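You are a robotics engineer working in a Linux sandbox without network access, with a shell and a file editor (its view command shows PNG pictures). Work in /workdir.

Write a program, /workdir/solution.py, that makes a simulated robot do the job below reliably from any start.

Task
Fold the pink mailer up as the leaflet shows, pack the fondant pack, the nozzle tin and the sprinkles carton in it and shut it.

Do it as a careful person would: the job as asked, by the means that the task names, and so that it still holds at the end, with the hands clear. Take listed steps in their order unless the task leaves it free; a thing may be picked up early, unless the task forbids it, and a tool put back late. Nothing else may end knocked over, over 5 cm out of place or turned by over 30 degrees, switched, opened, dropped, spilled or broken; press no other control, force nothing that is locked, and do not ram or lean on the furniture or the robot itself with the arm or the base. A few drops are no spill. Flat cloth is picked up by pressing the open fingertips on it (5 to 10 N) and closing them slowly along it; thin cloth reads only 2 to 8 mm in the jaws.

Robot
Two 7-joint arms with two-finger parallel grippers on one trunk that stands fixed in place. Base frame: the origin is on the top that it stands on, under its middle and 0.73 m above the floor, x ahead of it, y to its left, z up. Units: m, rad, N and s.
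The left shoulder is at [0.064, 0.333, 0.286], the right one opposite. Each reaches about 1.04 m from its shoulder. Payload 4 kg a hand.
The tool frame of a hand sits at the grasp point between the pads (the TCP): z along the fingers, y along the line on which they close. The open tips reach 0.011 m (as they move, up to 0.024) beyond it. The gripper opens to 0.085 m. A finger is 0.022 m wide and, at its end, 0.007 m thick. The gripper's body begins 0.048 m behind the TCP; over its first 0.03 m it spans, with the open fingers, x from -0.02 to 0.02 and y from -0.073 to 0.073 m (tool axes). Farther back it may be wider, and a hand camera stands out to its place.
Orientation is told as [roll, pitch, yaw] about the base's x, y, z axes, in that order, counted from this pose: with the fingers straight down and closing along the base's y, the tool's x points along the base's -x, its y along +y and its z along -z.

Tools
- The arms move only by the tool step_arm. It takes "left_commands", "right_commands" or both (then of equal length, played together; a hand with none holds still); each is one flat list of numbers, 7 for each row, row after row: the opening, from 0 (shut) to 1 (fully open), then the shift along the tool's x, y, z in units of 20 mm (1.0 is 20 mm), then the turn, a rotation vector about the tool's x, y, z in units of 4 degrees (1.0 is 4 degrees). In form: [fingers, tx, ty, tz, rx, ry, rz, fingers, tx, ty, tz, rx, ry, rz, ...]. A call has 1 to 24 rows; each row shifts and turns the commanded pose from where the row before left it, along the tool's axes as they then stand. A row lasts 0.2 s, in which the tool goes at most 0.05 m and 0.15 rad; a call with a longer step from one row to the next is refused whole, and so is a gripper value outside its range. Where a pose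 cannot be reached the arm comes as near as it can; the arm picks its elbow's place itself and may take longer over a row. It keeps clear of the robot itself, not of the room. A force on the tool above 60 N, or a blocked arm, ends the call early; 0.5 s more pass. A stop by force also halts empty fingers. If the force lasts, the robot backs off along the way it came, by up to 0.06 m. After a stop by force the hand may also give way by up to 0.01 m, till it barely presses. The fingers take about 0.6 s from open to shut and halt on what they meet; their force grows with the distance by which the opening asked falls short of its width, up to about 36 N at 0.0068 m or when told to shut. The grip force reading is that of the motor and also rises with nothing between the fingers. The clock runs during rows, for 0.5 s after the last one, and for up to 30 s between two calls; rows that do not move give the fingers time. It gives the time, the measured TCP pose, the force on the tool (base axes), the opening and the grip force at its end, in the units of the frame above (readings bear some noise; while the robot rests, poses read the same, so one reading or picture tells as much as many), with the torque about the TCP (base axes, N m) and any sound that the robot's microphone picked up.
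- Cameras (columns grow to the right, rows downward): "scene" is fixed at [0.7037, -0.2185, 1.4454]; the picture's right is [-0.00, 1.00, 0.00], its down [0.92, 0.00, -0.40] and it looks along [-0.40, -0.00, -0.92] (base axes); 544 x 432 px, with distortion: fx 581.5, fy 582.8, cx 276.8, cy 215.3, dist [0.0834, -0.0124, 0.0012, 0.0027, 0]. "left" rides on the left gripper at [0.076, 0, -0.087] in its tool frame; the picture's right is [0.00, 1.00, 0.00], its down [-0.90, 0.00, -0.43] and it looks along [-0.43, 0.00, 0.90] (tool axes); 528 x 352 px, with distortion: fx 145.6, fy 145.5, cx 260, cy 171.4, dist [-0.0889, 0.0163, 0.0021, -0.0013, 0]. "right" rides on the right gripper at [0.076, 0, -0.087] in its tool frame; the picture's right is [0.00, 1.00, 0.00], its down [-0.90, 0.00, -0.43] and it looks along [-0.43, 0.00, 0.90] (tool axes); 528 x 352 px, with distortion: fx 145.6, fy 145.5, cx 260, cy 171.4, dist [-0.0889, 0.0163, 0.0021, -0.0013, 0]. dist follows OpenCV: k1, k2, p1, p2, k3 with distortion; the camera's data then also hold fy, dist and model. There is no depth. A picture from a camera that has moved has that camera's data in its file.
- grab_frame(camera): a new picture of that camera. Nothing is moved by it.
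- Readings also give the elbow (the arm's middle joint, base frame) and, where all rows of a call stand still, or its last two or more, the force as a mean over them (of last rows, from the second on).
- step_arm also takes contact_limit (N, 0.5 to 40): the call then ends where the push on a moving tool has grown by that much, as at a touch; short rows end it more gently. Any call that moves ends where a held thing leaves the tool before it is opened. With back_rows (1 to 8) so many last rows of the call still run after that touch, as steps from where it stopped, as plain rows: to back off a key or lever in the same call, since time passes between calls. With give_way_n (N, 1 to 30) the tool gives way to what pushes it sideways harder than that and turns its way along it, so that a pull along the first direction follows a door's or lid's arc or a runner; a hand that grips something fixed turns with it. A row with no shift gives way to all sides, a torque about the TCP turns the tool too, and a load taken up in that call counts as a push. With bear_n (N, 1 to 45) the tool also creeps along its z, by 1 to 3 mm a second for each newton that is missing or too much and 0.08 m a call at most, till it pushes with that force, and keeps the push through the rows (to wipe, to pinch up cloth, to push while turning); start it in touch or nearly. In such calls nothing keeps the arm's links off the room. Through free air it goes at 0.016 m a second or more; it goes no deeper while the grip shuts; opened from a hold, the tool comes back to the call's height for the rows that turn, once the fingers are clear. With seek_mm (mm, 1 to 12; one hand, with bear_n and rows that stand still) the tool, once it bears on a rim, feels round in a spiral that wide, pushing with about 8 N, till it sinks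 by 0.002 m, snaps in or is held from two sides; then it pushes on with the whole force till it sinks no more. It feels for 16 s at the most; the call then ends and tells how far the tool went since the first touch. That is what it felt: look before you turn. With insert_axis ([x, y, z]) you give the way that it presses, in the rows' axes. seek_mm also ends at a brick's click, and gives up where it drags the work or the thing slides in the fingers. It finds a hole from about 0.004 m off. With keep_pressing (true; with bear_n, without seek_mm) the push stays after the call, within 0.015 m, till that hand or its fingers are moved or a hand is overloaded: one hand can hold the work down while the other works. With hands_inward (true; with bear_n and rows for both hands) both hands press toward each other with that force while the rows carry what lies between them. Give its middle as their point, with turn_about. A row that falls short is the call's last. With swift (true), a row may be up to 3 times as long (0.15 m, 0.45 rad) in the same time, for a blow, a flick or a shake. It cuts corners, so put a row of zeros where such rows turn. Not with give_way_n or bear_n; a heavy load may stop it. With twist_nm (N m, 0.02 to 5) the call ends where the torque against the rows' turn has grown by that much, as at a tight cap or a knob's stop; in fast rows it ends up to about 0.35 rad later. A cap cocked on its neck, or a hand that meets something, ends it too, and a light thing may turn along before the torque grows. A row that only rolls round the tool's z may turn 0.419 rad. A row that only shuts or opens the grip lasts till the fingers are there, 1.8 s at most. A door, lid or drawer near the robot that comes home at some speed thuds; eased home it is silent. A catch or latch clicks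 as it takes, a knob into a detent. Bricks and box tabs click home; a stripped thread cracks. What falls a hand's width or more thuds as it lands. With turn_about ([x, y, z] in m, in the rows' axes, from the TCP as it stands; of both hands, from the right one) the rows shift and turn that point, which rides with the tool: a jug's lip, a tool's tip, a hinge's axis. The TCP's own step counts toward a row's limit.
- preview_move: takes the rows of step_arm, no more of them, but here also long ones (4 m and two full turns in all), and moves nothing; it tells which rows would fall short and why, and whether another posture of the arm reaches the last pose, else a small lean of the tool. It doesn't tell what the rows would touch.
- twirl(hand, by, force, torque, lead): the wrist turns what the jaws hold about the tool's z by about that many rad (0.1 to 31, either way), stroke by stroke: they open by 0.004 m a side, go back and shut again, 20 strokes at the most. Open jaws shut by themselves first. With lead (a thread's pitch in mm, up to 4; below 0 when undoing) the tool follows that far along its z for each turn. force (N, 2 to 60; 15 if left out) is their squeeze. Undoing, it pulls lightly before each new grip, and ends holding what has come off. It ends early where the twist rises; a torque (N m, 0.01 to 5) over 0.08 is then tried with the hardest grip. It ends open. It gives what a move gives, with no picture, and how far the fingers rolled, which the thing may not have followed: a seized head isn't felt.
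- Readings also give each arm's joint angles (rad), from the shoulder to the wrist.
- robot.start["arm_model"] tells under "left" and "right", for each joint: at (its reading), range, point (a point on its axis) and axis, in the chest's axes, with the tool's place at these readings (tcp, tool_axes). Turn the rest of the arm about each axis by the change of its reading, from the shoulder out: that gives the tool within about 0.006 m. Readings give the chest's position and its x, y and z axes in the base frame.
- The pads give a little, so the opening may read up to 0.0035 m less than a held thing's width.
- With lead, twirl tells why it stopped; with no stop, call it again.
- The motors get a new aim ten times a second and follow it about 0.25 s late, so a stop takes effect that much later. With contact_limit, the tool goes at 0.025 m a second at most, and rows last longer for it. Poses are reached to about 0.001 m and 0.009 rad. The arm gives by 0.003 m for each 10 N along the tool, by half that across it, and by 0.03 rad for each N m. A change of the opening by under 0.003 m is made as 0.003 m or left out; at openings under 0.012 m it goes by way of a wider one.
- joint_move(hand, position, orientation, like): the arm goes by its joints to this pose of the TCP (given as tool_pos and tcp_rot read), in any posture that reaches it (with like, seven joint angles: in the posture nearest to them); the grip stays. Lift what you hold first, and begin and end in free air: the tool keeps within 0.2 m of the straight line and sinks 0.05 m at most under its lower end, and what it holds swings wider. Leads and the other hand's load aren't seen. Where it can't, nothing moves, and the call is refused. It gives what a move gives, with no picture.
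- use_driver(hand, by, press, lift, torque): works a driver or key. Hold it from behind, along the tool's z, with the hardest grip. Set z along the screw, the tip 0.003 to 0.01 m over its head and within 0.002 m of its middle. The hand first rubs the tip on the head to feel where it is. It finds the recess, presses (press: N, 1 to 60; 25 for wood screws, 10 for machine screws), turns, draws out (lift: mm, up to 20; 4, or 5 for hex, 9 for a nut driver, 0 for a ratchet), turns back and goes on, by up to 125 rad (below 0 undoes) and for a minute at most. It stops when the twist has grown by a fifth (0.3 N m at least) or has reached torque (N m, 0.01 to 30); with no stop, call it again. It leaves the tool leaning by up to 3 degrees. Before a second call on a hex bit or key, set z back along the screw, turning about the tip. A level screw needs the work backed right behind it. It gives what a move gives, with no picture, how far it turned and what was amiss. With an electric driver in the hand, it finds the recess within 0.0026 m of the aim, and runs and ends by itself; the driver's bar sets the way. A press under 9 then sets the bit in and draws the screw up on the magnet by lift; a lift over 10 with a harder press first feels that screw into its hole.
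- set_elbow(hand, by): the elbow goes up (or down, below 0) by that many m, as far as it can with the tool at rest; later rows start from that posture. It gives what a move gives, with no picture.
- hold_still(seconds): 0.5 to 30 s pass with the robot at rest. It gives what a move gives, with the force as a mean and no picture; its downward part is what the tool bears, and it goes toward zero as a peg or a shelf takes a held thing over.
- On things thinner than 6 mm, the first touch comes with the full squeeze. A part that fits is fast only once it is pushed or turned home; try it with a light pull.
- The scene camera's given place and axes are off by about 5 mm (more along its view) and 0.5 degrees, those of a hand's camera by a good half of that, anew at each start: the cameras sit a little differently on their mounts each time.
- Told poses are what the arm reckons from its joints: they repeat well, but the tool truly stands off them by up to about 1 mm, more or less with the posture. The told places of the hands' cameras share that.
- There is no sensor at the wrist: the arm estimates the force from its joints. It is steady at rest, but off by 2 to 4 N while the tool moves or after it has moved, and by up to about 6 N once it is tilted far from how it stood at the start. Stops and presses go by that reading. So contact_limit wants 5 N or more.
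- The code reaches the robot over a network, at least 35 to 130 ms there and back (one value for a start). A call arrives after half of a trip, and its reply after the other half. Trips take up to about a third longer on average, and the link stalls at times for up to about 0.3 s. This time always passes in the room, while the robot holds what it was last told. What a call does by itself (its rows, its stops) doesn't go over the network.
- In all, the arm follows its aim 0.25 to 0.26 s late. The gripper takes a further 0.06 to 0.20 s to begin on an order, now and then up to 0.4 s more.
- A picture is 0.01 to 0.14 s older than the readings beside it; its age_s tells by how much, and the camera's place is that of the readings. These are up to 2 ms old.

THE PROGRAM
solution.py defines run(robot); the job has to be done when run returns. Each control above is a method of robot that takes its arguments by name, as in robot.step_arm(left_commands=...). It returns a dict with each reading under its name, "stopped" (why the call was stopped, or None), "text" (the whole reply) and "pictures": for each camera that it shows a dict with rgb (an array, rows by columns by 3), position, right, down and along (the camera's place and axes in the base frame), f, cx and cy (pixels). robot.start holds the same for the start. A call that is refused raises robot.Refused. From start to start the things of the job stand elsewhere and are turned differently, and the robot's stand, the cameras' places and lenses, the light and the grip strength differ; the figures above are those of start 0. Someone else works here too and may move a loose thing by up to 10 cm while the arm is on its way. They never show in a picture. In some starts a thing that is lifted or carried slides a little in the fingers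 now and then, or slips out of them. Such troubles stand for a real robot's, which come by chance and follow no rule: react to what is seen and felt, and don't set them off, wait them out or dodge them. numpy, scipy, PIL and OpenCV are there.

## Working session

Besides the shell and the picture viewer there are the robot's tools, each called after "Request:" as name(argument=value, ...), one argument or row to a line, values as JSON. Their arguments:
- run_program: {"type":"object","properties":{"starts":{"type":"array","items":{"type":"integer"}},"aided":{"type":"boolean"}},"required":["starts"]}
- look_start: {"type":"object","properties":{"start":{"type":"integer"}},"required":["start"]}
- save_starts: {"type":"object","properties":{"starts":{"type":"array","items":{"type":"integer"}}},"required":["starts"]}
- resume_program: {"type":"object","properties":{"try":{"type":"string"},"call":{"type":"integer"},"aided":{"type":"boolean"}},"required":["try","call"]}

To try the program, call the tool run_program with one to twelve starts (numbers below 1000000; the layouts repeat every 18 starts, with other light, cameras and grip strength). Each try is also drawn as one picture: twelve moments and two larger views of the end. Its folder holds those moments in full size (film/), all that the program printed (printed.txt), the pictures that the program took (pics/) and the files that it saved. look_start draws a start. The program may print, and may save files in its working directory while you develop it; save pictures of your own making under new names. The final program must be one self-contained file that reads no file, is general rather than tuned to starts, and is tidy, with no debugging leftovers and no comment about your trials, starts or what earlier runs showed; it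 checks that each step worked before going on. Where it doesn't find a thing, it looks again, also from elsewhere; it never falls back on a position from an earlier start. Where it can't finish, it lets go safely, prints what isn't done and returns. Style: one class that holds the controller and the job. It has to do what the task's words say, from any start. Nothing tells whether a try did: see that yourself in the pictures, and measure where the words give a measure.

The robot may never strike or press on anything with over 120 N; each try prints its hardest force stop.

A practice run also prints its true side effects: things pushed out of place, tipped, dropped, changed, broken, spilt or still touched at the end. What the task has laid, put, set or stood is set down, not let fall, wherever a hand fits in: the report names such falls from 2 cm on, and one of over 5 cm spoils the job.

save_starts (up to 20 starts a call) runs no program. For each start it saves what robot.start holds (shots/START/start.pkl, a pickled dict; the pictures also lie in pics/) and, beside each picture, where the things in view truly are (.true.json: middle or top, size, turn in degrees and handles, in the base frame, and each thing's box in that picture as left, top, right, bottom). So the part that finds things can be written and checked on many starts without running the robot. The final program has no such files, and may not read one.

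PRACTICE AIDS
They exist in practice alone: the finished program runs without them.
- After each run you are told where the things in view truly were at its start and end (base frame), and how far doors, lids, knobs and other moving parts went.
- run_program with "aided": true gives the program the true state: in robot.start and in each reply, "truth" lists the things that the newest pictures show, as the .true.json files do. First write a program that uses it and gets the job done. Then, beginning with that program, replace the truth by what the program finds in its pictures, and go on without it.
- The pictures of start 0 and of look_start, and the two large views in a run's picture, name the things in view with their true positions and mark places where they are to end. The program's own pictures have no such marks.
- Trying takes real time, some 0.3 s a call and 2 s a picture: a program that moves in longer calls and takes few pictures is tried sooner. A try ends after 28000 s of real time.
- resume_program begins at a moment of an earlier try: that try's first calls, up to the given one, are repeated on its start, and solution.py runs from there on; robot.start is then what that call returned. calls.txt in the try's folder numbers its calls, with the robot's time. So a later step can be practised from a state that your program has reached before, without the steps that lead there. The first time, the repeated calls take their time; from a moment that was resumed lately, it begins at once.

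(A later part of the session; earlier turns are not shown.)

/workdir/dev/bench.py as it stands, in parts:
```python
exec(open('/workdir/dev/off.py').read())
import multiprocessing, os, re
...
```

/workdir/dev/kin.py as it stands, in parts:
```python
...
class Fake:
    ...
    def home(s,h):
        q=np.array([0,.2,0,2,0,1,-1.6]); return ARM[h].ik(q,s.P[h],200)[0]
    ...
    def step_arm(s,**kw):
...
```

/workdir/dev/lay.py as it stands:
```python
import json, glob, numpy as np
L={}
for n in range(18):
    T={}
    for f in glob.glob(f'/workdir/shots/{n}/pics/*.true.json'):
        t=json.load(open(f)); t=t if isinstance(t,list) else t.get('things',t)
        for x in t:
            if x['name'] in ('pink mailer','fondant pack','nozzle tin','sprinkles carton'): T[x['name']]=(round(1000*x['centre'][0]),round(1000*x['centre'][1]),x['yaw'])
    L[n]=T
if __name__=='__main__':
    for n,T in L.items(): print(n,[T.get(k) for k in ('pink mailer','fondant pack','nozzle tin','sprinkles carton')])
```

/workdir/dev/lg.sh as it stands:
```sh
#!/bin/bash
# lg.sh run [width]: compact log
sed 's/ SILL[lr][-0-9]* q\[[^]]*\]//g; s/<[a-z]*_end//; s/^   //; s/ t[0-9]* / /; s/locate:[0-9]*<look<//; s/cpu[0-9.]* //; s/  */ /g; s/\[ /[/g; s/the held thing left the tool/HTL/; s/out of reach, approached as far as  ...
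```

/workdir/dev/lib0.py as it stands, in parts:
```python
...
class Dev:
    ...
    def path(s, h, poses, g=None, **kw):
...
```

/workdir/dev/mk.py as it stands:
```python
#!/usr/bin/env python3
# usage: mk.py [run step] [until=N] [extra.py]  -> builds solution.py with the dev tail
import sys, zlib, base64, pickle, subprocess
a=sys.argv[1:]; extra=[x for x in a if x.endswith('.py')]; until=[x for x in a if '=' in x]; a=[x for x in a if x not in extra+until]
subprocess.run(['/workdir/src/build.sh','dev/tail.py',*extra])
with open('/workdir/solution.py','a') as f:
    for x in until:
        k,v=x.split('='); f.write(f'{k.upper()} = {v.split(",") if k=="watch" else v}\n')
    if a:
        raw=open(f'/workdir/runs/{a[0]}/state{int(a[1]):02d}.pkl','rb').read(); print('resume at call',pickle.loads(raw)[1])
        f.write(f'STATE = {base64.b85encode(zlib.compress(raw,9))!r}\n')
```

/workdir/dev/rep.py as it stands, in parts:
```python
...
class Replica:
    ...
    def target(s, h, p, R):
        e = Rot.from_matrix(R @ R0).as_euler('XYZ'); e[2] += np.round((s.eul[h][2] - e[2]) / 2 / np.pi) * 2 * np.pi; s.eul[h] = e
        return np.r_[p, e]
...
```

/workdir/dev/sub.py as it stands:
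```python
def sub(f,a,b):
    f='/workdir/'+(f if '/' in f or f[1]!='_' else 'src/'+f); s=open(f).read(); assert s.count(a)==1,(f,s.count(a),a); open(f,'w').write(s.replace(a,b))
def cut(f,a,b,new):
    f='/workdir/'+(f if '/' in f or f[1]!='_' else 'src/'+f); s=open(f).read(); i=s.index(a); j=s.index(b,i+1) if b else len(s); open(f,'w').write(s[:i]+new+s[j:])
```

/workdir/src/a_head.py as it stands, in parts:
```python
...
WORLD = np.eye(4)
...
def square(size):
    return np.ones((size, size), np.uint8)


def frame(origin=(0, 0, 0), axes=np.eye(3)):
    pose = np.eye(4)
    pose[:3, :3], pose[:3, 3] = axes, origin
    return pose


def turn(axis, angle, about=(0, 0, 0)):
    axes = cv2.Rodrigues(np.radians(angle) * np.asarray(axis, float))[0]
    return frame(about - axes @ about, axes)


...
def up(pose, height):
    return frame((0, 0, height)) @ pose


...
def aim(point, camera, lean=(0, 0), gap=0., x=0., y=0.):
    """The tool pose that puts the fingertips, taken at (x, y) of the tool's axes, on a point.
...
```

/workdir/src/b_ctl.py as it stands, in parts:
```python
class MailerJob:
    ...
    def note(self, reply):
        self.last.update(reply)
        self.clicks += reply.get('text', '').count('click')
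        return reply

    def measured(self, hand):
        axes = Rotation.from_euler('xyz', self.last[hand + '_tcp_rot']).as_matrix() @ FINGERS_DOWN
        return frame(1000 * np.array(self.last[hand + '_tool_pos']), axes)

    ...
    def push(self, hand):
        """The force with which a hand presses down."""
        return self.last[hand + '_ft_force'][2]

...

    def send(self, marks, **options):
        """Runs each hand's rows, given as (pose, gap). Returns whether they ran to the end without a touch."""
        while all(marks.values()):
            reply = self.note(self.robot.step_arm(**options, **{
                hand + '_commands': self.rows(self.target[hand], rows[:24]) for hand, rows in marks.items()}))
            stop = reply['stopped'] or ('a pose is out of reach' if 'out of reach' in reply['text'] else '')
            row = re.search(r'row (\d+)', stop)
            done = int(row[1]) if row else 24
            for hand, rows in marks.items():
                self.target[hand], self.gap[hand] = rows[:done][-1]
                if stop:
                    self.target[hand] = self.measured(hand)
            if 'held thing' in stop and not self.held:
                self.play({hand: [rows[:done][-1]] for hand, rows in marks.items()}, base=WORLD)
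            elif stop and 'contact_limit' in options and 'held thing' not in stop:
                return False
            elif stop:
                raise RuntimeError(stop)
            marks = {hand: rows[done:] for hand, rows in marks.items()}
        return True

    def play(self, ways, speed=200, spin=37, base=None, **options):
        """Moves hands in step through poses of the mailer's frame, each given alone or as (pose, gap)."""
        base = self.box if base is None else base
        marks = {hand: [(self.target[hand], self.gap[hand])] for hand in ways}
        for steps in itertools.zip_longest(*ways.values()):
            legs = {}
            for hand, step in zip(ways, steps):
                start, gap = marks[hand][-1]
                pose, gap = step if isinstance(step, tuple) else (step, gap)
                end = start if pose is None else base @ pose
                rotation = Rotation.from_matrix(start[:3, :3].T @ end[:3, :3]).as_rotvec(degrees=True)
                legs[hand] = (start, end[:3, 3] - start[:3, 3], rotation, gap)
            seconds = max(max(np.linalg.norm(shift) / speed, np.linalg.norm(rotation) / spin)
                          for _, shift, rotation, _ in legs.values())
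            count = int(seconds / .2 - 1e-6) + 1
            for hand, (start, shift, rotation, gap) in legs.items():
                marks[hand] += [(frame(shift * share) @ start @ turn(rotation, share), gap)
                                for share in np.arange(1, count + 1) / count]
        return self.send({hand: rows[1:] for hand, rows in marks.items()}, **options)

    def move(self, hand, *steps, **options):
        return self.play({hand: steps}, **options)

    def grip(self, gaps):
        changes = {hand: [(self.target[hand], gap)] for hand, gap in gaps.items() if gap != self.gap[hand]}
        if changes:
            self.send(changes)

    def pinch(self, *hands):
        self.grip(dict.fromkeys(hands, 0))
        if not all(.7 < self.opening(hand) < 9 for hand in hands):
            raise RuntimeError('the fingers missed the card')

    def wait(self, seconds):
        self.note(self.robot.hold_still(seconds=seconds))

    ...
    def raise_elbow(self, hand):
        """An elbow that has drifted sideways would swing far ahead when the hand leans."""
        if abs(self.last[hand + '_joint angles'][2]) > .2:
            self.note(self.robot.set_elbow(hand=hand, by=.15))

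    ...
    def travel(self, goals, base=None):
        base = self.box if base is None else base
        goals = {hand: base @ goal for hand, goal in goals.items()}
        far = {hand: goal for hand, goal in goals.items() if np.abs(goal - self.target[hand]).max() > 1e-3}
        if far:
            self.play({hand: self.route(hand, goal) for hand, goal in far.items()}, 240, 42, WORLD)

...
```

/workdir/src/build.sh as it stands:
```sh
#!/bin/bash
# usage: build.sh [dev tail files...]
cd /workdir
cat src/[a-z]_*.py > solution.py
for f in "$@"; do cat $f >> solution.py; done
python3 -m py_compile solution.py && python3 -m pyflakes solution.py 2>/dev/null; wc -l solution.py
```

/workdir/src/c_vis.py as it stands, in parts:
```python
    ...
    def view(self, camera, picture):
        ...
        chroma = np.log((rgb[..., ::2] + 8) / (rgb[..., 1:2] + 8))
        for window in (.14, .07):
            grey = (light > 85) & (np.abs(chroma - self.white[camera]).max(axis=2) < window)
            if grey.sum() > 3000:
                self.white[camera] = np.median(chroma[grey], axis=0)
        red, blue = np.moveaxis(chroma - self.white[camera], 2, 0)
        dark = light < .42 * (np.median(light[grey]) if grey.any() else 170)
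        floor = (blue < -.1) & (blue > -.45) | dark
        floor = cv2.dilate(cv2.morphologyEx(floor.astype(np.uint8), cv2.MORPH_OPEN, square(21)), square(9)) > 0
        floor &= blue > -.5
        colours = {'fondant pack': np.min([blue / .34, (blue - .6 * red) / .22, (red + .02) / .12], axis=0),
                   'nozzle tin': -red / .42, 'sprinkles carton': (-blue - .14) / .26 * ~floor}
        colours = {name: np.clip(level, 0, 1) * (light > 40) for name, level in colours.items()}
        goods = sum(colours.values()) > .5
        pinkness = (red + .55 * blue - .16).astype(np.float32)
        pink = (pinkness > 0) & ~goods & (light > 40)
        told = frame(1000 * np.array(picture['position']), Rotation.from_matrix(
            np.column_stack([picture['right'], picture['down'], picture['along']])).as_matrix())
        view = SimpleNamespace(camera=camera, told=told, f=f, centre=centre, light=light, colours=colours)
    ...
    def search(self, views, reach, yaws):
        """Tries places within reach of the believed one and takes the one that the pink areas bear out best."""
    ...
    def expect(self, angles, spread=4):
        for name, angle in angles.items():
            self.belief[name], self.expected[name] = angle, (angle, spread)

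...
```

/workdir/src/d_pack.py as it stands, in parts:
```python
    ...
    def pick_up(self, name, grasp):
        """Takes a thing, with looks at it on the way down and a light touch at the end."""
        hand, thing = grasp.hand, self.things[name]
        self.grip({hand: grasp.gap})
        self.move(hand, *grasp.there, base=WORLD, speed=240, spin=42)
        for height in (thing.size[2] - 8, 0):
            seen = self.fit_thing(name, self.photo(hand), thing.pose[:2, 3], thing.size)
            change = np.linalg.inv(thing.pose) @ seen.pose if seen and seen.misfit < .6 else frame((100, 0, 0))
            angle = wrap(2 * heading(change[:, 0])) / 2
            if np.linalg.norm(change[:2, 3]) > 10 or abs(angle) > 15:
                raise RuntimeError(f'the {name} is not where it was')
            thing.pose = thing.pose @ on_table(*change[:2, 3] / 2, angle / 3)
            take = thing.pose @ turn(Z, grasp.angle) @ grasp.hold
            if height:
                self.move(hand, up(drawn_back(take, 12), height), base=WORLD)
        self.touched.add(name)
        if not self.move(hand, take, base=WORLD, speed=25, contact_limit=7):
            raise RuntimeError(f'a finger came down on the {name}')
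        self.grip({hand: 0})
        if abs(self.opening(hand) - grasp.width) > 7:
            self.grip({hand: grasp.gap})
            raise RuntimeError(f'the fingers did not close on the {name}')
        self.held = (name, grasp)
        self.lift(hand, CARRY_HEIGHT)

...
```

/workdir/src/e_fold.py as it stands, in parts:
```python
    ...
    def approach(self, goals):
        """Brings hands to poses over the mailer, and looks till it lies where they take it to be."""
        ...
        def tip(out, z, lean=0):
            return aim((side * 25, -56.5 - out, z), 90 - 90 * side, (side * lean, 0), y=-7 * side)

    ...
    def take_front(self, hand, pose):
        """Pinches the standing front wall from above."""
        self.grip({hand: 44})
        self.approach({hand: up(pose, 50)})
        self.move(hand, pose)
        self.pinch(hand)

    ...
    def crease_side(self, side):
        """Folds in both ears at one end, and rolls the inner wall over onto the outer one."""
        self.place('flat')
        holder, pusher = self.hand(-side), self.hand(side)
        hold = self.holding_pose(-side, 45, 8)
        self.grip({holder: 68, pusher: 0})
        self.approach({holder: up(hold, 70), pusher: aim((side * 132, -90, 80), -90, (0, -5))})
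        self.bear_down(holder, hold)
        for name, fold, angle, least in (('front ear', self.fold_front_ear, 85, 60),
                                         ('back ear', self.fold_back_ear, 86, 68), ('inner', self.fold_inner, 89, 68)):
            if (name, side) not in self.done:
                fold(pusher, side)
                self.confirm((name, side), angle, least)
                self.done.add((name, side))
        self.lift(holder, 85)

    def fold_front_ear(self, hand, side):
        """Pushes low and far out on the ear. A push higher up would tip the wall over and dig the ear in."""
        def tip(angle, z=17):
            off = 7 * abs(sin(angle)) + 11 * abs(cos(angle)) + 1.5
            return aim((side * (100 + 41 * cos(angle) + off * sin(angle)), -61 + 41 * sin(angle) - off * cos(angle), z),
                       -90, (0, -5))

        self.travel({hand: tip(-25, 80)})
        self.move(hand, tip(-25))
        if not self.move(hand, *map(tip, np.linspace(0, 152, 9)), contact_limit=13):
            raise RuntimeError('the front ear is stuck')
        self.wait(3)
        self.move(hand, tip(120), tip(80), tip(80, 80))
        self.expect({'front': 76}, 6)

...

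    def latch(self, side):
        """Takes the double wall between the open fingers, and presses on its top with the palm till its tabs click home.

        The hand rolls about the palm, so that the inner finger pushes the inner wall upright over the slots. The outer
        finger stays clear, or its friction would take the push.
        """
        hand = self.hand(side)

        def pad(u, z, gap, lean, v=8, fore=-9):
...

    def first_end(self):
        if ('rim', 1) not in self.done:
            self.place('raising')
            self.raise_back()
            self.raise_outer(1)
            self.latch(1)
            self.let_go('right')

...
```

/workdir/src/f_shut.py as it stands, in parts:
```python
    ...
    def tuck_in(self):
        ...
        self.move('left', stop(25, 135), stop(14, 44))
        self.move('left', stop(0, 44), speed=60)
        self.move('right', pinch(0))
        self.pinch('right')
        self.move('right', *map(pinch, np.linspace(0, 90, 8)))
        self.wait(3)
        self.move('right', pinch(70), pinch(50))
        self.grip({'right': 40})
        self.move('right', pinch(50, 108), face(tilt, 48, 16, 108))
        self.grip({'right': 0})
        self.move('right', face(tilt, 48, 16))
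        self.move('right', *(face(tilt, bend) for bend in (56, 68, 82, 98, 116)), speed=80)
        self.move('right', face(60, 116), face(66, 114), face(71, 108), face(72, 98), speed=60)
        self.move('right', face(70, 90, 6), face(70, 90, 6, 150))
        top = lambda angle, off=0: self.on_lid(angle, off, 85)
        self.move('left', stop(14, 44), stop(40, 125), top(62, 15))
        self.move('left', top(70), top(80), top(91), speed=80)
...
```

```bash
cd /workdir; cat > /tmp/ed.py <<'E'
import sys; sys.path.insert(0,'/workdir/dev')
from sub import *
sub('e_fold.py',"""                       -90, (0, -5))

        self.travel({hand: tip(-25, 80)})""","""                       -90, (0, -np.interp(angle, (-25, 19), (0, 5))))

        self.travel({hand: tip(-25, 80)})""")
sub('e_fold.py',"pusher: aim((side * 132, -90, 80), -90, (0, -5))})","pusher: aim((side * 132, -90, 80), -90)})")
sub('e_fold.py',"self.move(hand, tip(120), tip(80), tip(80, 80))","self.move(hand, tip(120), tip(80), tip(80, 80), aim((side * 130, 78, 80), -90, (0, -8)))")
sub('e_fold.py','''        """Pinches the standing front wall from above."""
        self.grip({hand: 44})
        self.approach({hand: up(pose, 50)})
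        self.move(hand, pose)
''','''        """Pinches the standing front wall, which may lean outward, from above."""
        ahead = frame((0, -9, 0)) @ pose
        self.grip({hand: 54})
        self.approach({hand: up(ahead, 50)})
        self.move(hand, ahead, pose)
''')
cut('e_fold.py','    def latch(self, side):','    def first_end','''    def press_rim(self, hand, side, u):
        """Presses on the double wall's top with the palm, at u, while the hand rolls about that point."""
        def palm(z, roll):
            return turn(Y, -side * roll, np.array([side * u, 0, z + 42])) @ aim((side * u, 30, z), -90, (0, -51))

        z = 24
        self.move(hand, palm(38, -17), palm(z, -17), speed=40)
        for roll, force in ((-17, 20), (6, 22), (14, 22), (22, 22), (22, 50), (24, 50), (26, 50), (28, 50)):
            self.move(hand, palm(z, roll), speed=30, spin=14)
            for _ in range(5):
                if self.clicks < 2 and self.push(hand) < force - 4:
                    z -= min(7, (force - self.push(hand)) / 2.6)
                    self.move(hand, palm(z, roll), speed=30)
            if force > 40:
                self.wait(1)
            if self.clicks > 1:
                break
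        self.move(hand, palm(20, 14), palm(24, -17), palm(38, -17), speed=60)

    def latch(self, side):
        """Takes the double wall between the open fingers, and presses on its top till its tabs click home.

        The inner finger pushes the inner wall upright over the slots. The outer finger stays clear, or its friction
        would take the push.
        """
        def pad(u, z, gap, lean, v=8, fore=-9):
            return aim((side * u, v, z), -90, (side * lean, fore), gap, y=-side * gap / 2), gap

        hand, self.clicks = self.hand(side), 0
        self.grip({hand: 85})
        self.move(hand, pad(156, 90, 85, 15), pad(156, 34, 85, 15))
        self.raise_elbow(hand)
        self.move(hand, pad(130, 42, 85, 15), pad(104.5, 53, 85, 15), speed=100)
        self.move(hand, pad(104.5, 53, 65, 15), pad(104.5, 53, 45, 15), pad(104.5, 42, 40, 8), pad(104.5, 36, 32, 0),
                  speed=60)
        self.move(hand, pad(105, 38, 32, 0, 15, -25), pad(105, 40, 32, 0, 21, -36), speed=40)
        self.raise_elbow(hand)
        self.move(hand, pad(105, 42, 32, 0, 30, -51), speed=40)
        for u in (107, 110, 105):
            try:
                if self.clicks < 2:
                    self.press_rim(hand, side, u)
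            except RuntimeError as trouble:
                print(f'Trouble while pressing the tabs home: {trouble}.')
        self.move(hand, pad(105, 50, 32, 0, 21, -38), pad(105, 75, 32, 0, 8, -20), speed=80)
        self.move(hand, aim((side * 120, -10, 125), -90, (0, -9)))
        if not self.clicks:
            self.expect({('outer', side): 55, ('rim', side): 25, ('inner', side): 90}, 15)
            raise RuntimeError('the tabs did not click home')
        self.expect({('outer', side): 89.6, ('rim', side): 85, ('inner', side): 95, ('front ear', side): 90,
                     ('back ear', side): 90, 'front': 90}, .3)
        self.expect({'back': 88}, 1.5)
        self.done.add(('rim', side))

''')
cut('b_ctl.py','    def send(self','    def play(','''    def send(self, marks, **options):
        """Runs each hand's rows, given as (pose, gap). Returns whether they ran to the end without a touch."""
        while all(marks.values()):
            reply = self.note(self.robot.step_arm(**options, **{
                hand + '_commands': self.rows(self.target[hand], rows[:24]) for hand, rows in marks.items()}))
            stop = reply['stopped'] or ''.join(re.findall(r'out of reach.*', reply['text']))
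            row = re.search(r'row (\\d+)', stop)
            done = int(row[1]) if row else 24
            for hand, rows in marks.items():
                self.target[hand], self.gap[hand] = rows[:done][-1]
                if stop:
                    self.target[hand] = self.measured(hand)
            if 'held thing' in stop and not self.held:
                self.play({hand: [rows[:done][-1]] for hand, rows in marks.items()}, base=WORLD)
            elif reply['stopped'] and 'contact_limit' in options and 'held thing' not in stop:
                return False
            elif stop and not re.search(r'short by 0\\.00[0-7] m and 0\\.0[0-1]? rad', stop):
                raise RuntimeError(stop)
            marks = {hand: rows[done:] for hand, rows in marks.items()}
        return True

''')
sub('c_vis.py',"""        floor = cv2.dilate(cv2.morphologyEx(floor.astype(np.uint8), cv2.MORPH_OPEN, square(21)), square(9)) > 0
        floor &= blue > -.5
""","""        parts = cv2.connectedComponents(cv2.morphologyEx(floor.astype(np.uint8), cv2.MORPH_OPEN, square(21)))[1]
        floor = (parts > 0) & (np.bincount(parts.ravel())[parts] > 3500)
        floor = (cv2.dilate(floor.astype(np.uint8), square(9)) > 0) & (blue > -.5)
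""")
sub('d_pack.py',"if seen and seen.misfit < .6 else frame((100, 0, 0))","if seen else frame((100, 0, 0))")
E
python3 /tmp/ed.py; python3 dev/bench.py 062 2>&1 | tail -n 12; grep -h -o 'short by [0-9.]* m and [0-9.]* rad' runs/*/log.txt runs/*/printed.txt | sort | uniq -c | sort -rn | head; dev/lg.sh 062_start19 260 | sed -n '/STEP 11/,$p' | grep -v 'grip:\|travel' | head -60
```

```text
rest fond 7 none 0 med [1.93, 0.61, 0.13] p90 [2.65, 1.15, 0.24] cpu 2.2
    bad:
rest nozz 6 none 0 med [1.03, 1.03, 0.08] p90 [1.72, 1.27, 0.1] cpu 1.2
    bad:
rest spri 7 none 0 med [1.16, 0.97, 0.03] p90 [2.14, 1.05, 0.05] cpu 3.2
    bad:
close fond 14 none 0 med [1.35, 1.24, 0.1] p90 [2.41, 2.94, 0.15] cpu 0.5
    bad:
close nozz 26 none 0 med [2.16, 0.94, 0.12] p90 [4.21, 2.66, 0.22] cpu 0.2
    bad: 062/27v104[5.57, 6.59, 0.21]
close spri 34 none 0 med [1.18, 0.61, 0.04] p90 [1.97, 1.27, 0.19] cpu 0.5
    bad:
      6 short by 0.023 m and 0.087 rad
      2 short by 0.073 m and 0.227 rad
      2 short by 0.069 m and 0.209 rad
      2 short by 0.046 m and 0.262 rad
      2 short by 0.043 m and 0.262 rad
      2 short by 0.032 m and 0.192 rad
      2 short by 0.007 m and 0.017 rad
      1 short by 0.107 m and 0.0 rad
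      1 short by 0.067 m and 0.0 rad
      1 short by 0.037 m and 0.0 rad
STEP 11 tucking the lid in c464 t690
c467 swing:273 |R [-164 -59 140] g50 F[4 1 0] 
c468 tuck_in:1361 |L [-29 85 46] g70 F[0 1 1] 
c469 tuck_in:1362 |L [-29 71 46] g70 F[2 0 1] 
c470 tuck_in:1363 |L [-29 71 46] g70 F[2 0 1] |R [-71 -58 141] g50 F[4 0 -1] 
c472 tuck_in:1365 |L [-29 71 46] g70 F[2 4 0] |R [-69 -52 99] g3 F[3 -4 -1] 
c473 wait:268 |L [-29 71 46] g70 F[2 4 0] 
c474 tuck_in:1367 |L [-29 70 46] g70 F[1 2 0] |R [-68 -63 116] g3 F[4 0 -1] 
c476 tuck_in:1369 |R [-109 -58 140] g40 F[4 -1 -3] ["right hand OOR: row 2 (row 2: the arm would meet the robot's body; short by 0.004 m and 0.0 rad)"]
TROUBLE RuntimeError('a pose is out of reach')
c477 withdraw:339 |L [-29 59 90] g70 F[0 2 -1] |R [-110 -58 139] g40 F[3 0 -3] 
c479 withdraw:339 |L [-29 59 134] g70 F[0 3 0] ["right hand OOR: row 1 (row 1: the arm would meet the robot's body; short by 0.015 m and 0.0 rad)"]
c483 swing:273<rest 
STEP 11 tucking the lid in c483 AGAIN
 GAUGE lid 62
 GAUGE tuck 0
 LOOK locate:1513<review lrs d1.2 m0.009 v128 at[160.4 -91.5 90.2] err[0.4 -0.5 0.2] back=91/91 lid=53/63 tuck=50/0
 GAUGE lid 63
 GAUGE tuck 0
 LOOK locate:1513<review lrs d1.2 m0.009 v128 at[160.4 -91.5 90.2] err[0.4 -0.5 0.2]OLD
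c490 swing:273 |R [-164 -69 124] g50 F[4 0 0] 
c491 tuck_in:1361 |L [-31 86 49] g70 F[1 1 0] 
c492 tuck_in:1362 |L [-31 72 50] g70 F[1 -1 0] 
c493 tuck_in:1363 |R [-71 -68 125] g50 F[4 0 0] 
c495 tuck_in:1365 |L [-31 72 50] g70 F[1 1 1] |R [-68 -56 83] g3 F[3 -2 -2] 
c496 wait:268 |R [-68 -56 84] g3 F[4 -2 -2] 
c497 tuck_in:1367 |L [-31 74 50] g70 F[2 6 3] |R [-68 -72 102] g3 F[3 -5 2] 
c499 tuck_in:1369 |R [-110 -67 127] g40 F[4 -1 -2] 
c501 tuck_in:1371 |R [-68 -67 128] g0 F[2 -1 -2] 
c502 tuck_in:1372 |L [-31 74 50] g70 F[2 4 2] |R [-69 -53 93] g0 F[2 -5 2] 
c503 tuck_in:1373 |L [-31 74 50] g70 F[2 4 2] |R [-68 -61 77] g0 F[5 -3 -1] 
c504 tuck_in:1374 |L [-31 72 50] g70 F[-1 2 1] |R [-150 -67 85] g0 F[5 -1 -2] 
c505 tuck_in:1376 |L [-1 -2 119] g70 F[0 2 1] 
c506 tuck_in:1377 |L [-1 -19 64] g70 F[2 1 4] 
c507 wait:268 
c508 tuck_in:1379 |L [-1 -18 74] g70 F[0 2 0] 
c509 lift:316 |L [-1 -19 175] g70 F[0 2 1] 
c510 tuck_in:1381 |L [-1 -19 174] g70 F[0 2 3] |R [-180 -72 114] g0 F[4 -1 -2] 
c511 swing:273 |L [-1 -19 174] g70 F[0 2 3] |R [-150 -40 200] g0 F[0 0 -1] 
 LOOK confirm lrs d1.1 m0.017 v131 at[161.1 -92. 90. ] err[1.1 -1. -0. ] lid=89/89 tuck=91/89
 GAUGE lid 89
END v132 at[161.1 -92. 90. ] err[1.1 -1. -0. ]OLD
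```

```bash
cd /workdir/dev; sed -n '90,140p' kin.py; for x in 160 175; do sed -i "s/'shutting': (1[0-9]*, -90, 90)/'shutting': ($x, -90, 90)/" ../src/a_head.py; python3 kin.py 5 2>&1 | grep -i 'lower_lid\|tuck\|leave\|error' | cut -c1-250; done
```

```text
            if e>1 or a.fk(new)[2][3,2]<=P[3,2]+.01 or P[3,2]>z0+1000*by: break
            q=new
        s.q[hand]=q; return s.reply()
class Kin(MailerJob):
    def survey(s):
        T=s.T; s.belief.update(zip(('x','y','yaw'),map(float,T['pink mailer']))); s.room=450 if s.robot.B else 700
        for n in ITEMS: s.things[n]=SimpleNamespace(pose=on_table(*T[n]),size=ITEMS[n][0],misfit=0)
    def over_table(s,pts):
        p=np.array(pts); return ((p[:,0]>-60)&(p[:,1]>-450)&~((p[:,0]>390)&(p[:,1]>240))).all() if s.robot.B else (p[:,0]<355).all()
    def photo(s,*c): s.pics+=len(c); return []
    pics=0
    def look(s,cameras=HANDS,*a,**k): s.pics+=len(cameras); return [],0
    def gauge(s,name,*a): return s.belief[name]
    def find(s,*a): pass
    def fit_thing(s,name,*a): return s.things[name]
    def inside(s,name,hand):
        s.travel({hand:aim((ITEMS[name][2],20,110),-90,(0,-12),50)}); return True
    def pick_up(s,name,g):
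        print(f'   pick {name[:3]} at {s.things[name].pose[:2,3]} {g.hand} angle {g.angle} lean {np.degrees(np.arcsin(-g.hold[0,2])):.0f} cost {g.cost:.0f} for {inspect.stack(0)[1].function}'); super().pick_up(name,g)
def one(n):
    r=Fake(L[n]['pink mailer'][2]<0); j=Kin(r); r.job=j; r.trace=os.environ.get('TR'); j.T=L[n]; t=time.process_time(); j.run()
    print(n,f'sim {r.t:.0f}s calls {r.calls} pics {j.pics} cpu {time.process_time()-t:.0f}')
    for k,v in r.warn.items(): print('     ',*k,round(float(v)))
if __name__=='__main__':
    for n in map(int,sys.argv[1:]): one(n)
      leave<lower_lid sill left 6
      leave<lower_lid sill right 6
```

```bash
cd /workdir; sed -i "s/'shutting': (1[0-9]*, -90, 90)/'shutting': (166, -90, 90)/" src/a_head.py; python3 - <<'E'
import sys; sys.path.insert(0,'/workdir/dev')
from sub import *
sub('f_shut.py',"pinch(50, 108), face(tilt, 48, 16, 108)","pinch(50, 102), face(tilt, 48, 16, 102)")
sub('b_ctl.py',"r'short by 0\\.00[0-7] m and 0\\.0[0-1]? rad'","r'short by 0\\.00[0-7] m and 0\\.0([01]\\d?)? rad'")
E
cd dev; python3 kin.py 5 7 2>&1 | cut -c1-150; cd ..; for s in 27 14 19 21 7; do dev/lg.sh 062_start$s 150 | grep 'FIT\|PICK' | sed 's/np.float64//; s/array//g; s/pick_up:[0-9]*<//' | awk '/PICK/{print; n=0} /FIT/{if(n++==0) print}' | paste - - | cut -c1-200 | head -8; done
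```

```text
   pick spr at [ 282. -186.] right angle 0 lean 8 cost 0 for park
   pick noz at [ 107. -192.] left angle 180 lean -8 cost 35 for park
   pick fon at [  0. 550.] left angle 180 lean 8 cost 0 for put_in
   pick noz at [290. 355.] left angle 0 lean 8 cost 0 for put_in
   pick spr at [ 290. -330.] right angle 0 lean 8 cost 0 for put_in
The mailer is folded, packed and shut.
5 sim 609s calls 286 pics 105 cpu 19
      begin<fold_front q7 right 175
      fold_front q7 right 173
      finish<fold_front q7 right 172
      finish<fold_front hands right -2
      fold_back_ear<crease_side hands left 1
      fold_back_ear<crease_side hands right 1
      leave<lower_lid sill left 15
      leave<lower_lid sill right 15
   pick noz at [232. 281.] left angle 0 lean 32 cost 12 for park
   pick spr at [  3. 222.] left angle 0 lean 48 cost 20 for park
   pick fon at [ 239. -417.] right angle 0 lean 16 cost 4 for put_in
   pick noz at [290. 330.] left angle 0 lean 8 cost 0 for put_in
   pick spr at [255. 405.] left angle 0 lean 8 cost 0 for put_in
The mailer is folded, packed and shut.
7 sim 588s calls 277 pics 97 cpu 18
      begin<fold_front hands left -3
      begin<fold_front hands right -3
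      finish<fold_front hands left -2
      fold_back_ear<crease_side hands left 1
      fold_back_ear<crease_side hands right 1
 PICK sprinkles carton at [372.5 -106.1] right angle 0 lean -16 cost 12 for park<make_way	 FIT sprinkles carton (([372.8, -107.4]), -12, (0.02)) (([372., -106., 13.]), 168.0)
 PICK nozzle tin at [11.6 -89.8] left angle 270 lean 8 cost 55 for park<make_way	 FIT nozzle tin (([7.1, -89.7]), 22, (0.07)) (([9., -92., 11.]), -161.0)
 PICK fondant pack at [39.4 567.2] left angle 0 lean 8 cost 0 for put_in<pack	 FIT fondant pack (([41.2, 566.1]), 29, (0.08)) (([42., 567., 12.]), 30.0)
 PICK nozzle tin at [290. 380.] left angle 180 lean 8 cost 0 for put_in<pack	 FIT nozzle tin (([289.7, 383.2]), 117, (0.13)) (([292., 381., 11.]), -61.0)
 PICK sprinkles carton at [335. -355.] right angle 0 lean 8 cost 0 for put_in<pack	 FIT sprinkles carton (([334.5, -355.9]), -89, (0.03)) (([335., -356., 13.]), 90.0)
 PICK nozzle tin at [212. 265.6] left angle 180 lean 32 cost 12 for park<make_way	 FIT nozzle tin (([212.2, 270.6]), 82, (0.11)) (([212., 267., 11.]), -98.0)
 PICK fondant pack at [194.1 -414. ] right angle 0 lean 32 cost 12 for park<make_way	 FIT fondant pack (([192. , -414.1]), 38, (0.05)) (([194., -414., 12.]), 39.0)
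 PICK sprinkles carton at [-1. 145.8] left angle 180 lean 32 cost 12 for park<make_way	 FIT sprinkles carton (([-2.5, 146.2]), 153, (0.02)) (([-2., 147., 13.]), -27.0)
 PICK fondant pack at [290. -330.] right angle 0 lean 16 cost 4 for put_in<pack	 FIT fondant pack (([290.6, -329.3]), 0, (0.06)) (([291., -330., 12.]), 0.0)
 PICK nozzle tin at [290. 330.] left angle 180 lean 16 cost 4 for put_in<pack	 FIT nozzle tin (([289.3, 328.7]), 0, (0.11)) (([291., 329., 11.]), 0.0)
 PICK sprinkles carton at [255. 405.] left angle 180 lean 8 cost 0 for put_in<pack	 FIT sprinkles carton (([254. , 403.5]), -179, (0.18)) (([254., 404., 13.]), 0.0)
 PICK nozzle tin at [237. 308.1] left angle 180 lean 16 cost 4 for park<make_way	 FIT nozzle tin (([236.9, 307.8]), 134, (0.16)) (([237., 309., 11.]), 133.0)
 PICK sprinkles carton at [215.3 179.1] left angle 0 lean 16 cost 4 for park<make_way	 FIT sprinkles carton (([214.3, 179.1]), -72, (0.04)) (([215., 180., 13.]), 107.0)
 PICK fondant pack at [191.1 -456.1] right angle 0 lean 16 cost 4 for put_in<pack	 FIT fondant pack None (([165., -548., 12.]), -72.0)
 PICK fondant pack at [166.6 -548.7] right angle 0 lean 8 cost 0 for put_in<pack	 FIT fondant pack (([165.1, -549.2]), -72, (0.1)) (([165., -548., 12.]), -72.0)
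 PICK nozzle tin at [290. 355.] left angle 180 lean 8 cost 0 for put_in<pack	 FIT nozzle tin (([290.1, 355.3]), 118, (0.1)) (([290., 355., 11.]), 120.0)
 PICK sprinkles carton at [219.9 429.8] left angle 0 lean 16 cost 4 for put_in<pack	 FIT sprinkles carton (([220.4, 429.3]), 0, (0.08)) (([218., 430., 13.]), 180.0)
 PICK nozzle tin at [274.1 119.8] left angle 180 lean 8 cost 0 for park<make_way	 FIT nozzle tin (([274.5, 121.4]), 115, (0.07)) (([275., 119., 11.]), 114.0)
 PICK sprinkles carton at [34.3 174.5] right angle 0 lean 8 cost 32 for park<make_way	 FIT sprinkles carton (([34.1, 175.3]), -130, (0.02)) (([36., 175., 13.]), 50.0)
 PICK fondant pack at [156.9 -602. ] right angle 180 lean 8 cost 0 for put_in<pack	 FIT fondant pack (([155. , -601.1]), 103, (0.07)) (([156., -602., 12.]), 102.0)
 PICK nozzle tin at [289. 329.3] left angle 180 lean 8 cost 0 for put_in<pack	 FIT nozzle tin (([289.8, 329.5]), 0, (0.05)) (([291., 329., 11.]), 179.0)
 PICK sprinkles carton at [290. -380.] right angle 0 lean 8 cost 0 for put_in<pack	 FIT sprinkles carton (([291.3, -380.8]), 30, (0.07)) (([289., -381., 13.]), -150.0)
 PICK nozzle tin at [234.1 281.2] left angle 0 lean 32 cost 12 for park<make_way	 FIT nozzle tin (([233. , 280.6]), 63, (0.25)) (([232., 281., 11.]), 65.0)
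 PICK sprinkles carton at [4.6 224.7] left angle 180 lean 48 cost 20 for park<make_way	 PICK sprinkles carton at [3.6 224.5] right angle 270 lean -24 cost 71 for park<make_way
 FIT sprinkles carton (([3.8, 222.1]), 163, (0.03)) (([3., 222., 13.]), -18.0)	 PICK fondant pack at [239.6 -416.1] right angle 0 lean 16 cost 4 for put_in<pack
 FIT fondant pack (([239.4, -416.7]), -8, (0.14)) (([239., -417., 12.]), -7.0)	 PICK nozzle tin at [289.8 328.9] left angle 0 lean 16 cost 4 for put_in<pack
 FIT nozzle tin (([291.5, 328.7]), 150, (0.18)) (([292., 328., 11.]), -30.0)	 PICK sprinkles carton at [290. -355.] right angle 0 lean 8 cost 0 for put_in<pack
 FIT sprinkles carton (([291.2, -354. ]), -29, (0.56)) (([291., -353., 13.]), 150.0)	 PICK sprinkles carton at [292.1 -353.2] right angle 0 lean 8 cost 0 for put_in<pack
 FIT sprinkles carton (([291.4, -353.9]), -31, (0.14)) (([291., -353., 13.]), 150.0)	 PICK sprinkles carton at [292.1 -353. ] right angle 0 lean 8 cost 0 for put_in<pack
 FIT sprinkles carton (([291.3, -353.7]), -31, (0.14)) (([291., -353., 13.]), 150.0)	 PICK sprinkles carton at [292. -353.1] right angle 0 lean 8 cost 0 for put_in<pack
```

```bash
cd /workdir; python3 dev/mk.py
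```

```text
1562 solution.py
```

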